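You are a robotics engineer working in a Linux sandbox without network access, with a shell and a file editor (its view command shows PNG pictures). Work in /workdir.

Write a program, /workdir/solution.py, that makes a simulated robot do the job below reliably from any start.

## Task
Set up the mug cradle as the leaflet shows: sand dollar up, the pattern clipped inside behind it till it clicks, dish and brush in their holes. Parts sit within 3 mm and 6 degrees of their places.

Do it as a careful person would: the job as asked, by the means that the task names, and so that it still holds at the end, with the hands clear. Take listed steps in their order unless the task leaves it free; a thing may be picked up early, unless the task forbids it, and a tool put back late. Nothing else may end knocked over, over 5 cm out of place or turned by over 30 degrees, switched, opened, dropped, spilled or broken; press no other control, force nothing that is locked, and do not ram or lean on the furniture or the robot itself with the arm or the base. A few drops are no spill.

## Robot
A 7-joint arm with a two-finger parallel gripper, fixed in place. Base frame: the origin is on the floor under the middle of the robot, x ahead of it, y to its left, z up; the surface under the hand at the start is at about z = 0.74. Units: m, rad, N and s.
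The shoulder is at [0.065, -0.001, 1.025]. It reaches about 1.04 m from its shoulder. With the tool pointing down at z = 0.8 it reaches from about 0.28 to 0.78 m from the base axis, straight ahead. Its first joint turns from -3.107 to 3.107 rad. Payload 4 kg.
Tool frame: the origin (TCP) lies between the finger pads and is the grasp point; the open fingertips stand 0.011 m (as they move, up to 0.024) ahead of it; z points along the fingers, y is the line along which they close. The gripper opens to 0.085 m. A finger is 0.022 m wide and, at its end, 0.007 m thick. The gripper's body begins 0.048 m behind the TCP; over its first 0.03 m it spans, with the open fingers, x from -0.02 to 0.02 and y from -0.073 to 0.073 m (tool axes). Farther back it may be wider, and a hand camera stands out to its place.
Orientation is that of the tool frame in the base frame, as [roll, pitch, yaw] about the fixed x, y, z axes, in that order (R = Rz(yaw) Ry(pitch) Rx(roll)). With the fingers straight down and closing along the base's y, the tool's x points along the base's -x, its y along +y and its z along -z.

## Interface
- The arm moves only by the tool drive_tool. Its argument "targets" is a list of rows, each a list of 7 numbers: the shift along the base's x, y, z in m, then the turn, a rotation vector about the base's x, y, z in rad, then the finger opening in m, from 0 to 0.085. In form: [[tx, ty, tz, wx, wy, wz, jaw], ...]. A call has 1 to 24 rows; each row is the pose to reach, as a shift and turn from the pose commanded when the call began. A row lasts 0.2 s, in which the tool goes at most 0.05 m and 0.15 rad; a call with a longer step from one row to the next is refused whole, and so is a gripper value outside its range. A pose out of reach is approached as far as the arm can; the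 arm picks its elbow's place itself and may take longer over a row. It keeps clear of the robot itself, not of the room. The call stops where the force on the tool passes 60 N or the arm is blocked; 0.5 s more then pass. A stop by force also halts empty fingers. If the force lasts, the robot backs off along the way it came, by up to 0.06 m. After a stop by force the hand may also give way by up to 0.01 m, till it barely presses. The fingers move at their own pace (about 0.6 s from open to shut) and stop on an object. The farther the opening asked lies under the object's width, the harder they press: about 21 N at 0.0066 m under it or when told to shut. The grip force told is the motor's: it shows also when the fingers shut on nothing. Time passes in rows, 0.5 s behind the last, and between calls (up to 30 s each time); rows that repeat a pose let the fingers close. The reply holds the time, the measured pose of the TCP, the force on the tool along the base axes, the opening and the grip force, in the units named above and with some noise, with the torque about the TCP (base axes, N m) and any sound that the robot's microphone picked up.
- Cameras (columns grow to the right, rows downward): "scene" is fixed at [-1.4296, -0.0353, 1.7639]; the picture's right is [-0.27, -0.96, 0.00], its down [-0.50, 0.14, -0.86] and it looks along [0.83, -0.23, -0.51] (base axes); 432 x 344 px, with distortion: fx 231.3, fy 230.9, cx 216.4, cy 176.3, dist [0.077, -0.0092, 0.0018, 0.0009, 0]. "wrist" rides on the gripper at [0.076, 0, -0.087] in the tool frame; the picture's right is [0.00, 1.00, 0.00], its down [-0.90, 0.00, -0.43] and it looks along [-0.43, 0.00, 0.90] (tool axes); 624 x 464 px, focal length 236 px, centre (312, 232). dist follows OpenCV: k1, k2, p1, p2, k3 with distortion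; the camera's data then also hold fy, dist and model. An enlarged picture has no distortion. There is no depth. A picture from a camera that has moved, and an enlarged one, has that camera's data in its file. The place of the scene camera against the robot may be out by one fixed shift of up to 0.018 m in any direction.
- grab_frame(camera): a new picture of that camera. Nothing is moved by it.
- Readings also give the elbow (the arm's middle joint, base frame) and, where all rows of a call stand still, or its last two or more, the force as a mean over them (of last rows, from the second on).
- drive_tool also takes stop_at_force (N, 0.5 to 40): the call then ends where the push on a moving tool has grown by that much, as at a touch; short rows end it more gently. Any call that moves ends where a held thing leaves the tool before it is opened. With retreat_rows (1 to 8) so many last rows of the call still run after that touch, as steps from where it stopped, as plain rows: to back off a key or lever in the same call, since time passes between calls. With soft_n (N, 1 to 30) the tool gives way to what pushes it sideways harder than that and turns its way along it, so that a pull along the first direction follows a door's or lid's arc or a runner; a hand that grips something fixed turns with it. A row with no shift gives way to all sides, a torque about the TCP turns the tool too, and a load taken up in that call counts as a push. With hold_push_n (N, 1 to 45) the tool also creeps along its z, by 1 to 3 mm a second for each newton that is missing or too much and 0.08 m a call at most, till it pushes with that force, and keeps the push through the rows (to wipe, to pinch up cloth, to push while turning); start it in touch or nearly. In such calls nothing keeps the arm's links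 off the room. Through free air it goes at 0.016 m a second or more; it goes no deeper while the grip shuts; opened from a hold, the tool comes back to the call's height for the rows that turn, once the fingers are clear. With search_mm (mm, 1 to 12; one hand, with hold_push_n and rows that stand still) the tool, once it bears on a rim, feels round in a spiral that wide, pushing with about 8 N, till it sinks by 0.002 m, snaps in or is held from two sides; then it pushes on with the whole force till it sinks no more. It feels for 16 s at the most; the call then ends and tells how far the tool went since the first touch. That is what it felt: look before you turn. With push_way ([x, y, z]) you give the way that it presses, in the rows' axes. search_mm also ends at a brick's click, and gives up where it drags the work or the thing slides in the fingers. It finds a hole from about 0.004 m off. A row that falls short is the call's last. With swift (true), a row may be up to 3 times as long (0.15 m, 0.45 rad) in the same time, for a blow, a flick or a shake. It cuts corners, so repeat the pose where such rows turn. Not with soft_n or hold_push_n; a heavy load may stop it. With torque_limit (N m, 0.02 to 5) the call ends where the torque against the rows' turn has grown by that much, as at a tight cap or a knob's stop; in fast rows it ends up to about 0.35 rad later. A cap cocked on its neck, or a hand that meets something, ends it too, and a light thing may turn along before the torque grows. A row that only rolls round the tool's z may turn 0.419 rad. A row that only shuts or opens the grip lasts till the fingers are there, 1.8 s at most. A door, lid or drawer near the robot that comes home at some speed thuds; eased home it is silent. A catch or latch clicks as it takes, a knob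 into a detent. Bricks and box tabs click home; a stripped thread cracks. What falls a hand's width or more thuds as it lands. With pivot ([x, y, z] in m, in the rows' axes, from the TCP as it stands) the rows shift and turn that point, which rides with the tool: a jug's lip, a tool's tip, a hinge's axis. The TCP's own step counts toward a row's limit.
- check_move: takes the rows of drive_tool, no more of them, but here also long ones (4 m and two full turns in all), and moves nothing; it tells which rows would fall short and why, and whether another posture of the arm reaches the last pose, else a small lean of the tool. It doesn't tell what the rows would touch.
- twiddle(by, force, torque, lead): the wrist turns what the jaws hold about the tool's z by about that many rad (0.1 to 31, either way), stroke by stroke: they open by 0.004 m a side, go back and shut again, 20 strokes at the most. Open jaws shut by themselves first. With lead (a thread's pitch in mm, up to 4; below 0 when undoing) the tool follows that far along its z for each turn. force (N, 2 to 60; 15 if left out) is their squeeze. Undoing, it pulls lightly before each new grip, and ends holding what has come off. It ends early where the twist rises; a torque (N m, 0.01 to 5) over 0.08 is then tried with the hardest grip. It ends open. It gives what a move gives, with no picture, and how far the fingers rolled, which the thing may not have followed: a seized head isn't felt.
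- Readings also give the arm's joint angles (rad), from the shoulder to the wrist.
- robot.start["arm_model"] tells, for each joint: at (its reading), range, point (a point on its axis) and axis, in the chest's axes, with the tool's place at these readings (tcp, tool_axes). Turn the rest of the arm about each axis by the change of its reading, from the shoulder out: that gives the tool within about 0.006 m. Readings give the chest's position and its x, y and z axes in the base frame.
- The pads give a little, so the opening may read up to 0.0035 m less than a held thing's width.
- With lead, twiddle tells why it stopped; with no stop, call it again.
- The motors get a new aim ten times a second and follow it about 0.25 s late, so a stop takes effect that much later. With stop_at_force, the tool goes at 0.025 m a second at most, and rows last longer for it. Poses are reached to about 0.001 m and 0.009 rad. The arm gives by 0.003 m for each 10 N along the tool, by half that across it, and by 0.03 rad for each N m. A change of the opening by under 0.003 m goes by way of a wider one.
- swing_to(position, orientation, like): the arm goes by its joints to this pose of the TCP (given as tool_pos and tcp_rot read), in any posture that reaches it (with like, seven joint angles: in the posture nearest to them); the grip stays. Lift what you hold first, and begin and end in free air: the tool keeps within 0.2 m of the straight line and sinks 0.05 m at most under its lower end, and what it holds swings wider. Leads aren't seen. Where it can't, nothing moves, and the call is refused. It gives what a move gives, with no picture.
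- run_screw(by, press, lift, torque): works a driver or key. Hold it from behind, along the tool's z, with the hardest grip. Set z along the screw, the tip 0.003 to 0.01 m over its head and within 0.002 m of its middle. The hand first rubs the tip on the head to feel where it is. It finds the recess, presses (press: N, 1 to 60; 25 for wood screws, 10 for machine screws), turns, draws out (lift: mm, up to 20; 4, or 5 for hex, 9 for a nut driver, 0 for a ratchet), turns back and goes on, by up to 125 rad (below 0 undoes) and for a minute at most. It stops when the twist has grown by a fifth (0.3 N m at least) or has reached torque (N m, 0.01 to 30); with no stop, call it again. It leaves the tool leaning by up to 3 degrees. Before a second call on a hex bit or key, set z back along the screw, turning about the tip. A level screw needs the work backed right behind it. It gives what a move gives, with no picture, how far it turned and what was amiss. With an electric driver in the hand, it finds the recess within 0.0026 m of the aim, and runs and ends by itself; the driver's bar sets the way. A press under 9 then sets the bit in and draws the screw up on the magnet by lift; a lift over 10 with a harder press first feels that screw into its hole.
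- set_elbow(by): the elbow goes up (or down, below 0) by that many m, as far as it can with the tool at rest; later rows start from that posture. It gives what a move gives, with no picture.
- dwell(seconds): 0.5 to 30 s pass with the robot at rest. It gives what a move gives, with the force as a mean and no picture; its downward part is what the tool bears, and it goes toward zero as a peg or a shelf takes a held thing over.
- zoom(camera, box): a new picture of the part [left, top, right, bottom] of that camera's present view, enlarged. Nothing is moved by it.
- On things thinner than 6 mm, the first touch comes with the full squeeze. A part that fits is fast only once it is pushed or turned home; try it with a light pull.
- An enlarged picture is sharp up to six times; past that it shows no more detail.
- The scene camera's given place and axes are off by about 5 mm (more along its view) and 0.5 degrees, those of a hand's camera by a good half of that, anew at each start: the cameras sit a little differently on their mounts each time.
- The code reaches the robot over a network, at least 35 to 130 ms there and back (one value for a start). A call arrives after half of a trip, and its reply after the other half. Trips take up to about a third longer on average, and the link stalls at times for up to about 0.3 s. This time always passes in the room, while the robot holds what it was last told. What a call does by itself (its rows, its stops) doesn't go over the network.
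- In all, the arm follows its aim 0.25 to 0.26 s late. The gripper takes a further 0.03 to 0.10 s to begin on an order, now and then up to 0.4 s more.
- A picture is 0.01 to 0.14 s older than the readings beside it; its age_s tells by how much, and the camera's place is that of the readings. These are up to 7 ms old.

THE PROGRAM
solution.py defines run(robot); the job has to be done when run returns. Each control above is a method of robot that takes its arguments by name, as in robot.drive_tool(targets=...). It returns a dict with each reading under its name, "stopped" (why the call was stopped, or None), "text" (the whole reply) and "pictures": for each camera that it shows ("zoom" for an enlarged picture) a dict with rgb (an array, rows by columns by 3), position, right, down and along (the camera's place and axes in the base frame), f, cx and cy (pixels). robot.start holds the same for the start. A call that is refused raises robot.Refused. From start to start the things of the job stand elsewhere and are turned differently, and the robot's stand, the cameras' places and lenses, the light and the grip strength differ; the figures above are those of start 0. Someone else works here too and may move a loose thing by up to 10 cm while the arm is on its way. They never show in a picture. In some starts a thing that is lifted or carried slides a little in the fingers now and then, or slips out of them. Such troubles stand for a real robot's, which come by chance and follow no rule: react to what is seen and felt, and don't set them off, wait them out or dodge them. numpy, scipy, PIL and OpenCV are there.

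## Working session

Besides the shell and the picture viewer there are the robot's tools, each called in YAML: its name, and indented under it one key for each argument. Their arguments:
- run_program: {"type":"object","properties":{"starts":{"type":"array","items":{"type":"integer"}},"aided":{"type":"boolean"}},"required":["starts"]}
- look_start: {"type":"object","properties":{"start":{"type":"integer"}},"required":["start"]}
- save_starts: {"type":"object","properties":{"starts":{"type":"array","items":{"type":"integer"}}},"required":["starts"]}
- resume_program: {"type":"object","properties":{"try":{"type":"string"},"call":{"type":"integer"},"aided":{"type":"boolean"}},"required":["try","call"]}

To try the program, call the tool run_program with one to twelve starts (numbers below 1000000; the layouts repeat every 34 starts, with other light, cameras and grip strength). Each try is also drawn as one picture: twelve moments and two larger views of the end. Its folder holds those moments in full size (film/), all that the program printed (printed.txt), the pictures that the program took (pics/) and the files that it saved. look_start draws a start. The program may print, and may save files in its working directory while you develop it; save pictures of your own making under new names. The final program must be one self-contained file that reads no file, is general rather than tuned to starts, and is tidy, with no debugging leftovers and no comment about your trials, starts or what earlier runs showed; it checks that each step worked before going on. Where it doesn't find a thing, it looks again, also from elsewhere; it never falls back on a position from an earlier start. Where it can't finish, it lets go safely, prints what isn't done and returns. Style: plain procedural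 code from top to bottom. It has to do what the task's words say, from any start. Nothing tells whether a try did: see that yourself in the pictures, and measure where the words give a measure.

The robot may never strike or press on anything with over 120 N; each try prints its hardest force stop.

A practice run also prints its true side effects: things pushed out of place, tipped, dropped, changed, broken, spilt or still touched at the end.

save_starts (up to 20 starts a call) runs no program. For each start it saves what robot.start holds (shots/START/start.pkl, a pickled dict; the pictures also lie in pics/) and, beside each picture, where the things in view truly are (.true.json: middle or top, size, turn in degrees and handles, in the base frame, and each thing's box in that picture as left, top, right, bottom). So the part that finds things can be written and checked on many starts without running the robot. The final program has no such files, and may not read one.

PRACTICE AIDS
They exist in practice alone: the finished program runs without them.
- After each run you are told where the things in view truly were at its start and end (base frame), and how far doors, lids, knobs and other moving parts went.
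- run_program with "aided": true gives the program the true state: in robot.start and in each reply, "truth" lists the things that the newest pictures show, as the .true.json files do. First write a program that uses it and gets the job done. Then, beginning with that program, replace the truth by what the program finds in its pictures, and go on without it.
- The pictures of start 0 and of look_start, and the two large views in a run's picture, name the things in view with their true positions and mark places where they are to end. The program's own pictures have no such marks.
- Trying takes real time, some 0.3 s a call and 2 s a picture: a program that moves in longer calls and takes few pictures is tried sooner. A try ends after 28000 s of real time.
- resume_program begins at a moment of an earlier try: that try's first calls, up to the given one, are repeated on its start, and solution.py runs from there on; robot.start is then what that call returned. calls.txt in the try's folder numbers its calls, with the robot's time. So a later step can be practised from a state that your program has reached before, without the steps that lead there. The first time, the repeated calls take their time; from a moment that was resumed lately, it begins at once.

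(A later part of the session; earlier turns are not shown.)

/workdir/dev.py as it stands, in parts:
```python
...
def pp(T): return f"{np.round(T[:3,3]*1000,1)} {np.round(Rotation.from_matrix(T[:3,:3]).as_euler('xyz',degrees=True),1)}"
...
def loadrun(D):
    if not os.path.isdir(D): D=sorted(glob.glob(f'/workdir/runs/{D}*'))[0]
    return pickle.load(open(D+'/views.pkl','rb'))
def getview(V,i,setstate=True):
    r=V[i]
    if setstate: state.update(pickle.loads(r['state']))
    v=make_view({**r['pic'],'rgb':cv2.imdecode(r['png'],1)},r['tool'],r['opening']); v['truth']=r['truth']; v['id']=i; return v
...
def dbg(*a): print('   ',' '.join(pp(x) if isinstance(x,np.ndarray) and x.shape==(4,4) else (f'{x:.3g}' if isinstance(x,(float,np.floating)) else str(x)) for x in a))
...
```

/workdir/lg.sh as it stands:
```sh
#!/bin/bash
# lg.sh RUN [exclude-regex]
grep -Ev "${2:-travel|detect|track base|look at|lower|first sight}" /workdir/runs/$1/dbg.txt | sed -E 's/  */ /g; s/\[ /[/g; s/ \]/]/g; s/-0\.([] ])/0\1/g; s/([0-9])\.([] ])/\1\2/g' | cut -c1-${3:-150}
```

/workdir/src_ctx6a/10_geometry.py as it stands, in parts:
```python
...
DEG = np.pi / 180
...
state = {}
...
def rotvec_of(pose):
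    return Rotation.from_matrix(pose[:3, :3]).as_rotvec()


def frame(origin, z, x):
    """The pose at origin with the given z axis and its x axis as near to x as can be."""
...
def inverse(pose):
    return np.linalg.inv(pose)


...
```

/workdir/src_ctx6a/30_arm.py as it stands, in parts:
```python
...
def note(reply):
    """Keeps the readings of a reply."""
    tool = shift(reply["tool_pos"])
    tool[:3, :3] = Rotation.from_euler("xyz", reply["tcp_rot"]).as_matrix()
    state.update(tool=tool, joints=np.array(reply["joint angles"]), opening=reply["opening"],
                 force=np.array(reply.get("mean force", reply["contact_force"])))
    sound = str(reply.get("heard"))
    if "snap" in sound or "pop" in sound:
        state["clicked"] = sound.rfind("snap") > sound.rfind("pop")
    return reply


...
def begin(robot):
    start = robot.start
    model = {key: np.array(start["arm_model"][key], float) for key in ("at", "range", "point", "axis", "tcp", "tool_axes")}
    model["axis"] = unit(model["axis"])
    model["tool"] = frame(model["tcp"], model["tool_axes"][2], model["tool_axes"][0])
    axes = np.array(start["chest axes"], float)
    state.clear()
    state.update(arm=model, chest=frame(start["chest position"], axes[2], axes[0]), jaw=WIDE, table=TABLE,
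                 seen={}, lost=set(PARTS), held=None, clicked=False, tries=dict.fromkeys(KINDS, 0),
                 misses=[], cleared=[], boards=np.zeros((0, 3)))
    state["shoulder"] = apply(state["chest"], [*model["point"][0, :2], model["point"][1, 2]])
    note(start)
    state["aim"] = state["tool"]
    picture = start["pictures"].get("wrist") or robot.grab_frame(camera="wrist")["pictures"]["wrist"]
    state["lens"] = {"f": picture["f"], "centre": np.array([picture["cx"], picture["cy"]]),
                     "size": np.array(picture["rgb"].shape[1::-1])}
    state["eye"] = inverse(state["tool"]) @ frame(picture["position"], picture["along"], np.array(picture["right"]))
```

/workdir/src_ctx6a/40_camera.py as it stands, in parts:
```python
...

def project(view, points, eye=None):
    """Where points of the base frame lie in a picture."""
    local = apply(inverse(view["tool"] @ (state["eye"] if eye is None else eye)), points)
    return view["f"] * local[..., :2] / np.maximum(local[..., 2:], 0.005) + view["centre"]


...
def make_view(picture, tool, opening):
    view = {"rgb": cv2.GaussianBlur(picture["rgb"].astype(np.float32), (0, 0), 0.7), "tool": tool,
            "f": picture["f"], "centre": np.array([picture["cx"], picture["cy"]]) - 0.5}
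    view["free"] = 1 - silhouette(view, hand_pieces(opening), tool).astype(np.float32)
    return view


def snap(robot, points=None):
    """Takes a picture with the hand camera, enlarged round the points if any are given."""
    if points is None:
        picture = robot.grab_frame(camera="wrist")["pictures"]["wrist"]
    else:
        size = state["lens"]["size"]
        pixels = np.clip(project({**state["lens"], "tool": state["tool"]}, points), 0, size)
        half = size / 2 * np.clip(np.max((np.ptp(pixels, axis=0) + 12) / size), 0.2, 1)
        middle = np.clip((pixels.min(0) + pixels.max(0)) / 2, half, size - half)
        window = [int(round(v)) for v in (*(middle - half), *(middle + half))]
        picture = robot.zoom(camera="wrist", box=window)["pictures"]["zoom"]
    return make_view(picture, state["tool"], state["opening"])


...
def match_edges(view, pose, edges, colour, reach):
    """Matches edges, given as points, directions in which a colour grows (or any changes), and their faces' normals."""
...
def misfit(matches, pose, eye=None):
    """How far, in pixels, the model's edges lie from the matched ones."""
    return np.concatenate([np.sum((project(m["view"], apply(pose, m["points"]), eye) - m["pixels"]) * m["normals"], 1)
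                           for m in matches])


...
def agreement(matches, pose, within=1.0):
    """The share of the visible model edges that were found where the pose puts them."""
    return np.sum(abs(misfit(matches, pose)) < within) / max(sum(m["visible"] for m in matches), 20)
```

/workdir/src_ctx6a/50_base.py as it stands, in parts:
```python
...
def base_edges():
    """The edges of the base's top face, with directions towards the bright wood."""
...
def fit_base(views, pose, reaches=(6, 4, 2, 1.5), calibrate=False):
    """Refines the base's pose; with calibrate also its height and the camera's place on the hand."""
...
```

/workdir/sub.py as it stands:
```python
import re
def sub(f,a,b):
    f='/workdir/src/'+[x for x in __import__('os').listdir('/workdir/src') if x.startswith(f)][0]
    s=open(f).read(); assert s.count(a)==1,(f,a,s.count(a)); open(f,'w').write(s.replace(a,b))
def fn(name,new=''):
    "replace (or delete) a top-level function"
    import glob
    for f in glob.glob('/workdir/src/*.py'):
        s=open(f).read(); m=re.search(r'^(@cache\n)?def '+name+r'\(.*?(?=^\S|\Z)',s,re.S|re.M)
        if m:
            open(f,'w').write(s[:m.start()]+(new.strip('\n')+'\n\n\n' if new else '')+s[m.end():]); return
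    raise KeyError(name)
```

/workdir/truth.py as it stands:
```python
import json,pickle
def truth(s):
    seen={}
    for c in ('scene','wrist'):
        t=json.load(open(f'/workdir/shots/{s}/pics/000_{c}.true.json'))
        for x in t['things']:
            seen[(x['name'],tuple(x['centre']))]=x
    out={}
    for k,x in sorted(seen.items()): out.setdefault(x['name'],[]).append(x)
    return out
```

```bash
cd /workdir && cat > t.py <<'E'
from dev import *
NOM=frame([0.076,0,-0.087],[-np.sin(25.5*DEG),0,np.cos(25.5*DEG)],Y)
for R,ids in (('044_start118',(2,5,6,8,9)),('044_start111',(4,7,8,10,11)),('044_start113',(2,5,6,8,9)),('044_start119',(5,8,9,11,12))):
    V=loadrun(R)
    for mode in (0,1):
        vs=[getview(V,i) for i in ids]
        if mode:
            for v,i in zip(vs,ids):
                p=V[i]['pic']; v['tool']=frame(p['position'],p['along'],np.array(p['right']))@inverse(NOM)
        B,a=fit_base(vs,state['base'],(14,10,7,4,2,1.5),True); state['base']=B
        dbg(R,mode,B,a,state['eye'])
        ms=[match_edges(v,B,base_edges(),[0.8,0.4,-0.2],3) for v in vs]
        print('     ',[ (round(agreement([m],B),2),round(float(np.sqrt(np.mean(misfit([m],B)**2))),2),m['visible']) for m in ms])
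    if '118' in R or '111' in R:
      for i in range(13):
        p=V[i]['pic']; cam=frame(p['position'],p['along'],np.array(p['right']))
        print('   ',i,pp(inverse(NOM)@inverse(V[i]['tool'])@cam), (cam-V[i]['tool']@NOM)[:3,3]*1e3)
E
python3 t.py | sed 's/np.float64//g' | cut -c1-220
```

```text
    044_start118 0 [313.5 376.8 759.9] [   0.    -0.  -141.7] 0.886 [ 76.5  -1.3 -91.4] [-25.3   0.1  90.2]
      [((0.48), 0.89, 330), ((1.0), 0.27, 330), ((1.0), 0.23, 238), ((1.0), 0.26, 330), ((1.0), 0.23, 260)]
    044_start118 1 [314.4 376.4 759.9] [   0.    -0.  -141.6] 0.999 [ 77.   -0.8 -91.2] [-25.5  -0.1  90.1]
      [((1.0), 0.21, 330), ((1.0), 0.23, 330), ((1.0), 0.35, 238), ((1.0), 0.21, 330), ((1.0), 0.22, 261)]
    0 [-0.3  0.5  0. ] [-0.  -0.   0.1] [ 0.5  -0.32  0.2 ]
    1 [ 0.9 -1.  -0.2] [ 0.   0.1 -0. ] [1.29 0.21 0.2 ]
    2 [ 2.  -0.7 -0.1] [ 0.2 -0.4 -0. ] [ 1.99 -0.69  0.1 ]
    3 [ 2.  -0.7 -0.1] [ 0.2 -0.4 -0. ] [ 1.99 -0.69  0.1 ]
    4 [ 2.  -0.7 -0.1] [ 0.2 -0.4 -0. ] [ 1.99 -0.69  0.1 ]
    5 [ 0.7  0.1 -0.4] [-0.  0. -0.] [0.74 0.14 0.17]
    6 [ 0.7 -1.4 -0.4] [0.1 0.1 0. ] [ 1.57 -0.27  0.25]
    7 [ 0.7 -1.4 -0.4] [0.1 0.1 0. ] [ 1.57 -0.27  0.25]
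    8 [-0.  -1.4 -0. ] [-0.   0.1  0. ] [ 1.39 -0.27  0.27]
    9 [ 0.9  0.1 -0. ] [-0.  0. -0.] [ 0.87 -0.18  0.07]
    10 [ 0.9  0.1 -0. ] [-0.  0. -0.] [ 0.87 -0.18  0.07]
    11 [ 0.8 -0.4 -0.7] [0. 0. 0.] [1.09 0.06 0.25]
    12 [ 0.9 -0.5 -0.5] [0. 0. 0.] [ 1.09 -0.04  0.05]
    044_start111 0 [468.   69.8 760. ] [  0.  -0. -90.] 0.926 [ 79.    0.2 -83.8] [-25.2   0.3  89.6]
      [((0.99), 0.35, 330), ((1.0), 0.22, 330), ((0.98), 0.27, 221), ((1.0), 0.24, 330), ((0.56), 0.88, 214)]
    044_start111 1 [467.9  69.3 759.9] [  0.  -0. -90.] 0.997 [ 78.7   0.4 -84. ] [-25.2   0.3  89.6]
      [((1.0), 0.28, 330), ((1.0), 0.26, 330), ((0.98), 0.27, 221), ((1.0), 0.18, 330), ((1.0), 0.16, 213)]
    0 [-0.5 -0.4 -0.1] [ 0.   0.  -0.1] [-0.4  -0.49 -0.1 ]
    1 [ 0.4  0.4 -0.5] [ 0. -0. -0.] [ 0.06 -0.48  0.49]
    2 [ 0.5 -0.1 -0.1] [ 0.  -0.1 -0. ] [ 0.25 -0.41  0.14]
    3 [ 0.7 -0.2 -0.3] [ 0.  -0.1 -0. ] [ 0.32 -0.68  0.26]
    4 [ 0.7 -0.3 -0.3] [-0.  -0.1 -0. ] [ 0.42 -0.68  0.26]
    5 [ 0.7 -0.3 -0.3] [-0.  -0.1 -0. ] [ 0.42 -0.68  0.26]
    6 [ 0.7 -0.3 -0.2] [-0.  -0.1 -0.1] [ 0.42 -0.68  0.16]
    7 [ 0.1  0.1 -0.4] [ 0. -0. -0.] [ 0.12 -0.22  0.33]
    8 [ 0.7 -0.9 -0.2] [-0.  0.  0.] [ 0.5  -1.01  0.16]
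    9 [ 0.6 -0.8 -0.2] [-0.  0.  0.] [ 0.5  -0.91  0.16]
    10 [ 0.4 -1.2  0.2] [-0.1 -0.  -0.1] [ 0.35 -1.22  0.14]
    11 [0.8 0.1 0. ] [-0. -0.  0.] [ 0.47 -0.61 -0.03]
    12 [0.8 0.1 0. ] [-0. -0.  0.] [ 0.47 -0.61 -0.03]
    044_start113 0 [252.6 430.8 759.9] [-0.  -0.  69.5] 0.977 [ 78.2   3.8 -94. ] [-25.2   0.4  89.8]
      [((1.0), 0.26, 330), ((0.99), 0.23, 330), ((1.0), 0.26, 200), ((1.0), 0.26, 330), ((0.88), 0.38, 224)]
    044_start113 1 [253.1 431.  759.9] [ 0.  -0.  69.6] 0.979 [ 77.7   4.7 -94. ] [-25.2   0.3  89.8]
      [((1.0), 0.24, 330), ((0.99), 0.21, 330), ((1.0), 0.22, 200), ((1.0), 0.23, 330), ((0.89), 0.26, 223)]
    044_start119 0 [352.  522.1 759.9] [  0.  -0. -45.] 0.998 [ 71.7  -2.  -79.9] [-25.4  -0.   89.7]
      [((1.0), 0.33, 330), ((1.0), 0.28, 329), ((1.0), 0.27, 261), ((1.0), 0.2, 330), ((0.99), 0.29, 249)]
    044_start119 1 [352.5 522.3 759.9] [  0.   0. -45.] 0.999 [ 71.6  -1.8 -79.9] [-25.5   0.   89.8]
      [((1.0), 0.35, 330), ((1.0), 0.26, 329), ((1.0), 0.22, 263), ((1.0), 0.17, 330), ((0.99), 0.28, 249)]
```

```bash
cd /workdir && cat > t.py <<'E'
from dev import *
NOM=frame([0.076,0,-0.087],[-np.sin(25.5*DEG),0,np.cos(25.5*DEG)],Y)
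for R in sorted(glob.glob('runs/044_*')):
    V=loadrun(R)
    T=np.array([v['tool'] for v in V]); C=np.array([frame(v['pic']['position'],v['pic']['along'],np.array(v['pic']['right']))@inverse(NOM) for v in V])
    d=(C-T)[:,:3,3]*1e3; r=np.array([rotvec_of(c@inverse(t)) for c,t in zip(C,T)])/DEG
    A=np.concatenate([np.tile(np.eye(3),(len(T),1,1)),T[:,:3,:3]],2).reshape(-1,6)
    x=np.linalg.lstsq(A,d.ravel(),rcond=None)[0]; res=(d.ravel()-A@x).reshape(-1,3)
    print(R[-3:],len(V),x,'res',res.std(0),'max',abs(res).max(0),'rot',r.mean(0),r.std(0),abs(r).max(0))
    if R[-3:] in('111',):
        for i in range(0,len(V)): print('    ',i,V[i]['call'],T[i,:3,3],d[i],r[i],V[i]['who'][-1])
E
python3 t.py | sed 's/np.float64//g' | cut -c1-220
```

```text
108 83 [ 0.91 -0.03  0.34  0.3  -0.13  0.27] res [0.16 0.13 0.18] max [0.36 0.35 0.43] rot [ 0.03  0.   -0.09] [0.03 0.03 0.04] [0.12 0.08 0.17]
109 67 [ 0.86 -0.11  0.28  0.3  -0.01  0.2 ] res [0.17 0.16 0.15] max [0.46 0.36 0.36] rot [-0.02  0.01  0.03] [0.04 0.04 0.04] [0.11 0.1  0.12]
110 75 [-0.11 -0.86  0.51  0.38 -0.12  0.46] res [0.16 0.17 0.16] max [0.41 0.63 0.42] rot [ 0.03  0.08 -0.08] [0.04 0.04 0.04] [0.1  0.17 0.18]
111 92 [-0.1  -0.7   0.31  0.35 -0.    0.3 ] res [0.15 0.14 0.14] max [0.42 0.38 0.36] rot [0.03 0.01 0.01] [0.04 0.03 0.04] [0.12 0.09 0.08]
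     0 1 [0.29 0.35 0.99] [-0.43 -0.39 -0.13] [0.   0.02 0.07] first_sight
     1 3 [0.26 0.32 1.13] [ 0.07 -0.49  0.49] [0.01 0.01 0.04] overview
     2 5 [0.4  0.11 1.13] [ 0.25 -0.27  0.12] [0.08 0.   0.03] overview
     3 7 [0.33 0.05 1.13] [ 0.3  -0.57  0.26] [0.07 0.01 0.04] overview
     4 8 [0.33 0.05 1.13] [ 0.4  -0.58  0.26] [0.07 0.01 0.04] survey
     5 9 [0.33 0.05 1.13] [ 0.39 -0.58  0.27] [0.07 0.02 0.04] survey
     6 10 [0.33 0.05 1.13] [ 0.38 -0.58  0.17] [0.07 0.02 0.05] survey
     7 12 [ 0.46 -0.07  0.93] [ 0.12 -0.21  0.33] [0.01 0.   0.04] survey
     8 14 [ 0.44 -0.2   1.03] [ 0.48 -1.04  0.16] [-0.02  0.01  0.  ] survey
     9 15 [ 0.44 -0.2   1.03] [ 0.47 -0.94  0.16] [-0.02  0.02  0.  ] survey
     10 17 [0.41 0.21 0.93] [ 0.31 -1.09  0.14] [0.07 0.03 0.04] survey
     11 20 [0.36 0.32 1.03] [ 0.42 -0.65 -0.  ] [-0.02  0.03 -0.  ] survey
     12 21 [0.36 0.32 1.03] [ 0.41 -0.66  0.  ] [-0.02  0.03 -0.  ] survey
     13 23 [0.42 0.4  0.86] [ 0.35 -0.61 -0.2 ] [-0.    0.02  0.03] look_at_part
     14 26 [0.43 0.41 0.79] [ 0.16 -0.66  0.22] [ 0.07  0.05 -0.03] look_at_part
     15 31 [0.43 0.12 0.86] [ 0.02 -0.61 -0.39] [-0.01 -0.01  0.04] carry
     16 46 [0.43 0.12 0.87] [ 0.17 -0.6  -0.26] [ 0.06 -0.05  0.07] look_at_part
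     17 49 [0.47 0.48 0.86] [-0.15 -0.84 -0.14] [ 0.04 -0.01 -0.03] look_at_part
     18 52 [0.47 0.48 0.79] [-0.09 -0.62 -0.17] [0.05 0.08 0.03] look_at_part
     19 58 [0.43 0.07 0.86] [ 0.03 -0.92 -0.39] [ 0.06 -0.03 -0.01] carry
     20 67 [0.43 0.07 0.87] [-0.13 -0.57 -0.22] [-0.02 -0.03  0.  ] look_at_part
     21 69 [0.41 0.33 0.89] [-0.16 -0.63  0.04] [0.12 0.   0.04] look_at_part
     22 76 [0.46 0.16 0.89] [-0.13 -0.58 -0.21] [ 0.06  0.03 -0.04] carry
     23 88 [0.46 0.16 0.89] [-0.18 -0.41 -0.1 ] [ 0.04 -0.03  0.  ] look_at_part
     24 90 [0.53 0.35 0.89] [ 0.34 -0.62 -0.04] [0.03 0.05 0.03] look_at_part
     25 97 [0.54 0.09 0.89] [ 0.05 -0.59 -0.16] [0.02 0.03 0.06] carry
     26 107 [0.42 0.05 1.05] [-0.24 -0.86  0.12] [ 0.06 -0.01  0.06] look_round
     27 109 [0.43 0.16 1.01] [ 0.07 -0.59  0.2 ] [ 0.06 -0.   -0.02] look_round
     28 111 [0.33 0.19 1.04] [ 0.17 -0.51 -0.18] [ 0.09 -0.    0.01] look_round
     29 113 [ 0.44 -0.12  1.01] [ 0.2  -0.6   0.07] [ 0.02 -0.02 -0.03] look_round
     30 115 [ 0.46 -0.16  0.98] [ 0.32 -0.65  0.1 ] [-0.    0.05 -0.02] look_round
     31 117 [ 0.42 -0.18  1.02] [ 0.17 -0.85  0.02] [0.07 0.06 0.05] look_round
     32 119 [ 0.45 -0.16  0.92] [-0.23 -1.21  0.36] [0.06 0.02 0.07] look_at_part
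     33 122 [ 0.46 -0.16  0.85] [-0.32 -0.8   0.06] [-0.01  0.01  0.  ] look_at_part
     34 129 [0.4  0.06 0.93] [-0.49 -0.76 -0.05] [0.05 0.03 0.08] carry
     35 130 [0.4  0.06 0.93] [-0.49 -0.76 -0.04] [0.05 0.03 0.08] look_in_hand
     36 132 [0.4  0.06 0.88] [-0.43 -0.84 -0.1 ] [-0.03 -0.02 -0.03] look_in_hand
     37 134 [0.4  0.06 0.87] [-0.05 -0.8  -0.2 ] [-0.03 -0.02 -0.08] look_in_hand
     38 141 [0.42 0.05 1.05] [-0.13 -1.03 -0.07] [0.03 0.05 0.04] look_round
     39 143 [0.43 0.16 1.01] [ 0.23 -0.69  0.22] [ 0.04 -0.03 -0.01] look_round
     40 145 [0.33 0.19 1.04] [ 0.07 -0.38  0.3 ] [ 0.03  0.03 -0.02] look_round
     41 148 [0.41 0.03 0.91] [-0.03 -0.98  0.03] [0.06 0.02 0.06] look_at_part
     42 151 [0.41 0.06 0.87] [-0.2  -0.65 -0.03] [ 0.04 -0.03  0.01] look_at_part
     43 155 [0.41 0.06 0.88] [-0.41 -0.71  0.02] [-0.03  0.03  0.06] look_in_hand
     44 157 [0.41 0.06 0.89] [-0.42 -0.77 -0.03] [-0.02  0.04  0.07] look_in_hand
     45 159 [0.41 0.06 0.88] [-0.24 -0.56  0.01] [0.09 0.03 0.03] look_in_hand
     46 166 [0.44 0.04 1.06] [-0.42 -0.98 -0.16] [ 0.02  0.03 -0.04] look_round
     47 168 [0.43 0.18 1.01] [ 0.22 -0.85  0.3 ] [ 0.03 -0.07 -0.04] look_round
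     48 170 [0.33 0.19 1.04] [ 0.23 -0.25 -0.16] [0.09 0.03 0.  ] look_round
     49 172 [ 0.52 -0.17  0.98] [ 0.38 -1.25  0.11] [ 0.06 -0.03  0.02] look_round
     50 174 [ 0.56 -0.24  0.98] [ 0.19 -0.86  0.09] [-0.01 -0.06  0.05] look_round
     51 176 [ 0.5  -0.27  1.01] [-0.07 -1.15 -0.04] [0.03 0.03 0.06] look_round
     52 178 [ 0.59 -0.28  0.94] [ 0.2  -0.63 -0.07] [ 0.1  -0.02 -0.02] look_at_part
     53 181 [ 0.59 -0.28  0.87] [ 0.39 -0.56  0.54] [ 0.03 -0.02  0.04] look_at_part
     54 187 [ 0.46 -0.04  0.92] [-0.3  -0.54 -0.37] [ 0.05  0.01 -0.02] carry
     55 188 [ 0.46 -0.04  0.92] [-0.2  -0.64 -0.27] [ 0.05 -0.   -0.02] look_in_hand
     56 189 [ 0.46 -0.04  0.92] [-0.2  -0.63 -0.19] [ 0.04 -0.01 -0.02] look_at_part
     57 191 [ 0.46 -0.04  0.92] [ 0.07 -0.9  -0.15] [-0.05 -0.01 -0.06] look_at_part
     58 193 [0.46 0.02 0.92] [-0.11 -0.9   0.03] [-0.01 -0.01 -0.07] look_in_hand
     59 202 [0.46 0.01 0.97] [ 0.13 -0.96 -0.05] [0.03 0.07 0.  ] look_at_part
     60 203 [0.46 0.01 0.97] [ 0.12 -0.96 -0.14] [0.04 0.08 0.  ] look_at_part
     61 213 [0.45 0.   0.98] [-0.26 -0.83  0.09] [-0.    0.04 -0.03] look_at_part
     62 215 [0.44 0.04 1.06] [-0.04 -0.56  0.07] [-0.02  0.02 -0.01] look_round
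     63 217 [0.43 0.18 1.01] [ 0.23 -0.83  0.05] [ 0.03 -0.03  0.  ] look_round
     64 219 [0.33 0.19 1.04] [ 0.15 -0.29  0.08] [ 0.04  0.01 -0.06] look_round
     65 222 [0.46 0.01 0.95] [ 0.32 -0.51 -0.24] [0.05 0.04 0.03] look_at_part
     66 225 [0.46 0.04 0.91] [-0.11 -0.99 -0.29] [-0.01  0.06 -0.  ] look_at_part
     67 229 [0.46 0.04 0.92] [-0.23 -0.63 -0.16] [ 0.06  0.04 -0.01] look_in_hand
     68 231 [0.46 0.04 0.92] [-0.07 -0.78 -0.07] [0.01 0.01 0.01] look_in_hand
     69 233 [0.46 0.04 0.92] [-0.03 -0.68 -0.04] [ 0.02  0.02 -0.01] look_in_hand
     70 240 [0.41 0.05 1.06] [ 0.24 -0.93  0.06] [0.09 0.03 0.01] look_round
     71 242 [0.43 0.16 1.01] [ 0.24 -0.59 -0.22] [ 0.03  0.01 -0.06] look_round
     72 244 [0.33 0.19 1.04] [ 0.21 -0.33 -0.22] [ 0.01  0.   -0.01] look_round
     73 246 [ 0.39 -0.22  0.86] [ 0.26 -0.58 -0.17] [ 0.03  0.   -0.03] look_at_part
     74 249 [ 0.39 -0.21  0.79] [ 0.03 -0.23 -0.13] [0.04 0.07 0.04] look_at_part
     75 254 [ 0.42 -0.02  0.85] [-0.02 -0.78  0.19] [-0.02 -0.02  0.05] carry
     76 263 [ 0.42 -0.02  0.86] [-0.26 -0.86  0.02] [ 0.01 -0.03  0.01] look_at_part
     77 265 [ 0.37 -0.25  0.97] [ 0.33 -0.46  0.03] [ 0.06 -0.05  0.04] look_round
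     78 267 [ 0.35 -0.3   0.93] [ 0.37 -0.77  0.13] [ 0.02  0.01 -0.03] look_round
     79 269 [ 0.32 -0.29  0.96] [-0.05 -1.1   0.03] [-0.04  0.09  0.01] look_round
     80 271 [ 0.4  -0.31  0.95] [ 0.02 -1.1   0.17] [ 0.01  0.01 -0.06] look_at_part
     81 279 [ 0.39 -0.17  1.07] [-0.36 -0.66 -0.12] [ 0.02 -0.05  0.05] look_round
     82 281 [ 0.36 -0.3   1.02] [ 0.14 -0.66 -0.03] [0.07 0.02 0.06] look_round
     83 283 [ 0.23 -0.31  1.05] [ 0.11 -1.01 -0.08] [0.05 0.05 0.07] look_round
     84 285 [ 0.33 -0.3   0.97] [-0.12 -0.98 -0.01] [-0.03  0.07  0.01] look_round
     85 287 [ 0.36 -0.28  0.93] [ 0.2  -0.79 -0.25] [ 0.08  0.05 -0.03] look_round
     86 289 [ 0.37 -0.25  0.97] [ 0.05 -0.69 -0.09] [ 0.09  0.01 -0.01] look_round
     87 291 [ 0.4  -0.31  0.95] [ 0.27 -0.5  -0.02] [-0.02 -0.02 -0.03] look_at_part
     88 298 [ 0.53 -0.03  0.93] [-0.   -0.57  0.01] [0.09 0.   0.06] carry
     89 308 [ 0.38 -0.04  0.99] [ 0.13 -0.29  0.16] [ 0.01 -0.02  0.02] look_round
     90 310 [0.45 0.1  1.01] [ 0.07 -0.15 -0.05] [ 0.02 -0.   -0.03] look_round
     91 312 [0.39 0.24 1.05] [-0.59 -0.84 -0.21] [ 0.07  0.02 -0.01] look_round
112 67 [ 0.22 -1.11  0.42  0.33 -0.04  0.31] res [0.15 0.16 0.18] max [0.51 0.39 0.43] rot [-0.02 -0.07 -0.01] [0.03 0.03 0.04] [0.09 0.13 0.08]
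113 248 [0.69 0.24 0.37 0.36 0.   0.36] res [0.15 0.16 0.17] max [0.43 0.49 0.6 ] rot [-0.    0.   -0.01] [0.04 0.04 0.04] [0.13 0.14 0.11]
114 83 [-0.84 -0.1   0.42  0.32  0.1   0.33] res [0.15 0.16 0.18] max [0.38 0.35 0.54] rot [ 0.07 -0.06  0.07] [0.04 0.03 0.04] [0.15 0.15 0.14]
115 75 [-0.15  0.73  0.33  0.29  0.03  0.28] res [0.16 0.15 0.16] max [0.5  0.56 0.48] rot [-0.01  0.02  0.04] [0.04 0.03 0.04] [0.08 0.08 0.14]
116 67 [ 0.52 -0.92  0.3   0.27  0.07  0.17] res [0.14 0.2  0.19] max [0.32 0.53 0.6 ] rot [-0.1   0.02  0.01] [0.04 0.03 0.04] [0.19 0.08 0.09]
117 69 [0.2  0.72 0.34 0.37 0.07 0.29] res [0.15 0.16 0.19] max [0.36 0.41 0.51] rot [-0.08  0.02  0.04] [0.04 0.04 0.03] [0.14 0.13 0.14]
118 83 [ 1.07 -0.33  0.47  0.34  0.05  0.35] res [0.16 0.14 0.16] max [0.53 0.35 0.49] rot [-0.   -0.04 -0.01] [0.09 0.06 0.04] [0.4  0.23 0.11]
119 78 [0.56 0.3  0.31 0.32 0.08 0.27] res [0.15 0.15 0.17] max [0.4  0.39 0.43] rot [0.05 0.04 0.09] [0.03 0.04 0.04] [0.13 0.13 0.18]
```

```bash
cd /workdir && cat > e.py <<'E'
from sub import *
sub('30','''    sound = str(reply.get("heard"))''','''    state.pop("first picture", None)
    sound = str(reply.get("heard"))''')
sub('40','''    """Takes a picture with the hand camera, enlarged round the points if any are given."""''','''    """Takes a picture with the hand camera, enlarged round the points if any are given.

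    The arm may creep after its last reading; the camera's place tells how far since the first picture there.
    """''')
sub('40','''    return make_view(picture, state["tool"], state["opening"])''','''    camera = camera_of(picture)
    state["tool"] = camera @ state.setdefault("first picture", inverse(camera) @ state["tool"])
    return make_view(picture, state["tool"], state["opening"])''')
sub('40','''def project(''','''def camera_of(picture):
    return frame(picture["position"], picture["along"], np.array(picture["right"]))


def project(''')
sub('30','''frame(picture["position"], picture["along"], np.array(picture["right"]))''','camera_of(picture)')
E
python3 e.py; ./lg.sh 044_start117 | sed -n 8,24p; grep -n "lower" runs/044_start117/log.txt | sed -n 10,40p | cut -c1-170 | sed -E 's/q\[[^]]*\]//; s/\{.stop_at_force.: 4\}/S/'
```

```text
[c51 v18] tap [-0.26 4.97 10.04] [0.2 0.2 1]
[c54 v18] tap [0.37 -0.53 8.4] [0.3 0 1.2]
[c57 v18] tap [0.02 0.5 8.4] [-2.5 -1.7 0.3]
[c60 v18] tap [-0.92 -0.02 11.34] [-3.7 -1.9 1]
[c63 v18] tap [-0.12 -0.41 7.04] [2.5 2.2 1.1]
[c66 v18] tap [1.7 -0.29 7.49] [1.8 1.2 0.5]
[c69 v18] tap [0.8 0 7.3] [-1.9 -2.5 1.7]
[c72 v18] tap [-2.17 0.12 7.86] [-2 -1.8 -0.3]
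[c75 v18] tap [1.27 0.22 7.2] [2.6 2.5 -0.4]
[c78 v18] tap [4.45 0.35 6.94] [0 0.8 1.1]
[c81 v18] tap [0.9 4.69 11.39] [-0.9 -0.3 -0.5]
[c84 v18] tap [2.78 1 5.76] [0.6 -0.5 0.4]
[c87 v18] tap [0.46 4.31 5.47] [0.7 0.2 -1]
[c90 v18] tap [2.74 1.1 10.23] [0.1 -1 0.1]
[c93 v18] tap [2.74 0.78 10.1] [2.7 -0.8 0]
[c96 v18] tap [-0.68 -1.66 9.57] [0.8 1.4 0.1]
[c99 v18] tap [-1.88 -0.78 9.93] [-2.4 -1.6 1.2]
52:52 drive 2  t87.4 p[0.3248, 0.3522, 0.8075] F[1.1, -0.9, -0.7] M[0.03, 0.01, 0.02] o0.0119 g36.7    insert/lower/move/drive
53:53 drive 1 S t88.2 p[0.3233, 0.3523, 0.8077] F[-0.2, -0.3, -0.6] M[-0.04, -0.01, 0.03] o0.0119 g10.1    lower/f
54:54 drive 11 S t89.6 p[0.3236, 0.3523, 0.8036] F[0.3, 0.0, 1.2] M[-0.01, 0.01, -0.04] o0.0119 g36.6  stopped in 
55:55 drive 2  t90.6 p[0.3243, 0.3521, 0.8081] F[-1.8, -0.2, 1.2] M[-0.05, 0.07, -0.01] o0.0119 g36.5    insert/lower/move/drive
56:56 drive 1 S t91.3 p[0.3242, 0.352, 0.8067] F[-2.9, -1.8, -1.2] M[-0.1, 0.09, 0.0] o0.0119 g36.7    lower/feel/
57:57 drive 10 S t92.8 p[0.3246, 0.3518, 0.8036] F[-2.5, -1.7, 0.3] M[-0.09, 0.09, -0.02] o0.0119 g36.7  stopped i
58:58 drive 2  t93.8 p[0.3243, 0.3531, 0.8071] F[-3.6, -2.5, -0.6] M[-0.2, 0.22, 0.08] o0.0119 g36.8    insert/lower/move/drive
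59:59 drive 1 S t94.5 p[0.325, 0.3529, 0.8074] F[-2.6, -2.2, -1.5] M[-0.22, 0.23, -0.03] o0.0119 g36.9    lower/fe
60:60 drive 11 S t95.7 p[0.3247, 0.3527, 0.8064] F[-3.7, -1.9, 1.0] M[-0.07, 0.07, 0.04] o0.0119 g36.9  stopped in
61:61 drive 1  t96.4 p[0.3248, 0.3525, 0.8097] F[-1.4, -0.2, -1.4] M[-0.04, 0.09, -0.01] o0.0119 g36.9    insert/lower/move/drive
62:62 drive 1 S t97.2 p[0.3242, 0.3523, 0.8089] F[1.9, 1.1, -0.3] M[0.07, -0.07, 0.0] o0.0119 g37.4    lower/feel/
63:63 drive 11 S t98.8 p[0.3239, 0.3525, 0.8035] F[2.5, 2.2, 1.1] M[0.0, -0.09, 0.0] o0.0119 g36.7  stopped in row
64:64 drive 2  t99.8 p[0.3231, 0.351, 0.8096] F[1.5, 2.7, -1.2] M[0.11, -0.08, 0.03] o0.0119 g37.4    insert/lower/move/drive
65:65 drive 1 S t100.5 p[0.323, 0.3512, 0.8088] F[1.8, 2.3, 0.3] M[0.09, -0.08, -0.03] o0.0119 g36.7    lower/feel
66:66 drive 11 S t102.4 p[0.3226, 0.3509, 0.8038] F[1.8, 1.2, 0.5] M[0.04, -0.06, -0.01] o0.0119 g36.3  stopped in
67:67 drive 2  t103.4 p[0.324, 0.3521, 0.809] F[-0.7, -0.6, -0.4] M[0.01, 0.04, 0.03] o0.0119 g36.5    insert/lower/move/drive
68:68 drive 1 S t104.5 p[0.3235, 0.3523, 0.8087] F[-0.1, -1.2, 0.3] M[-0.03, 0.02, -0.01] o0.0119 g37.2  stopped i
69:69 drive 11 S t106.2 p[0.3239, 0.352, 0.8041] F[-1.9, -2.5, 1.7] M[0.04, -0.01, -0.02] o0.0119 g36.4  stopped i
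70:70 drive 2  t107.1 p[0.325, 0.3527, 0.809] F[-3.1, -2.6, -1.8] M[-0.22, 0.26, 0.06] o0.0119 g36.8    insert/lower/move/drive
71:71 drive 1 S t107.8 p[0.3253, 0.353, 0.8088] F[-3.9, -2.4, -0.5] M[-0.16, 0.19, 0.0] o0.0119 g36.9    lower/fee
72:72 drive 11 S t109.5 p[0.3258, 0.3537, 0.8044] F[-2.0, -1.8, -0.3] M[-0.09, 0.07, -0.02] o0.0119 g37.0  stopped
73:73 drive 2  t111.2 p[0.3245, 0.3523, 0.8096] F[1.9, 2.3, -0.1] M[0.15, -0.13, 0.0] o0.0119 g36.8    insert/lower/move/drive
74:74 drive 1 S t111.9 p[0.323, 0.3513, 0.8096] F[3.5, 3.3, 1.7] M[0.12, -0.14, 0.02] o0.0119 g36.6    lower/feel/
75:75 drive 11 S t113.6 p[0.3232, 0.3511, 0.8036] F[2.6, 2.5, -0.4] M[0.11, -0.11, 0.03] o0.0119 g36.8  stopped in
76:76 drive 2  t114.6 p[0.3214, 0.3493, 0.8096] F[2.9, 2.7, -2.1] M[0.13, -0.13, -0.03] o0.0119 g37.2    insert/lower/move/drive
77:77 drive 1 S t115.3 p[0.3215, 0.3494, 0.8091] F[2.2, 1.8, -1.0] M[0.06, -0.03, 0.08] o0.0119 g36.5    lower/fee
78:78 drive 11 S t116.9 p[0.3214, 0.349, 0.8036] F[0.0, 0.8, 1.1] M[0.12, -0.1, -0.02] o0.0119 g37.1  stopped in r
79:79 drive 3  t118.1 p[0.3236, 0.3489, 0.8084] F[-3.4, 0.2, -0.1] M[0.02, 0.14, -0.04] o0.0119 g36.4    insert/lower/move/drive
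80:80 drive 1 S t118.8 p[0.3273, 0.3483, 0.8089] F[-4.0, 1.5, -0.6] M[0.01, 0.22, 0.18] o0.0119 g36.5    lower/fee
81:81 drive 11 S t120.1 p[0.327, 0.3481, 0.8079] F[-0.9, -0.3, -0.5] M[-0.01, 0.01, 0.02] o0.0119 g36.2  stopped i
82:82 drive 2  t121.1 p[0.3244, 0.3491, 0.8108] F[3.1, -2.0, -1.5] M[-0.1, -0.14, 0.0] o0.0119 g36.5    insert/lower/move/drive
```

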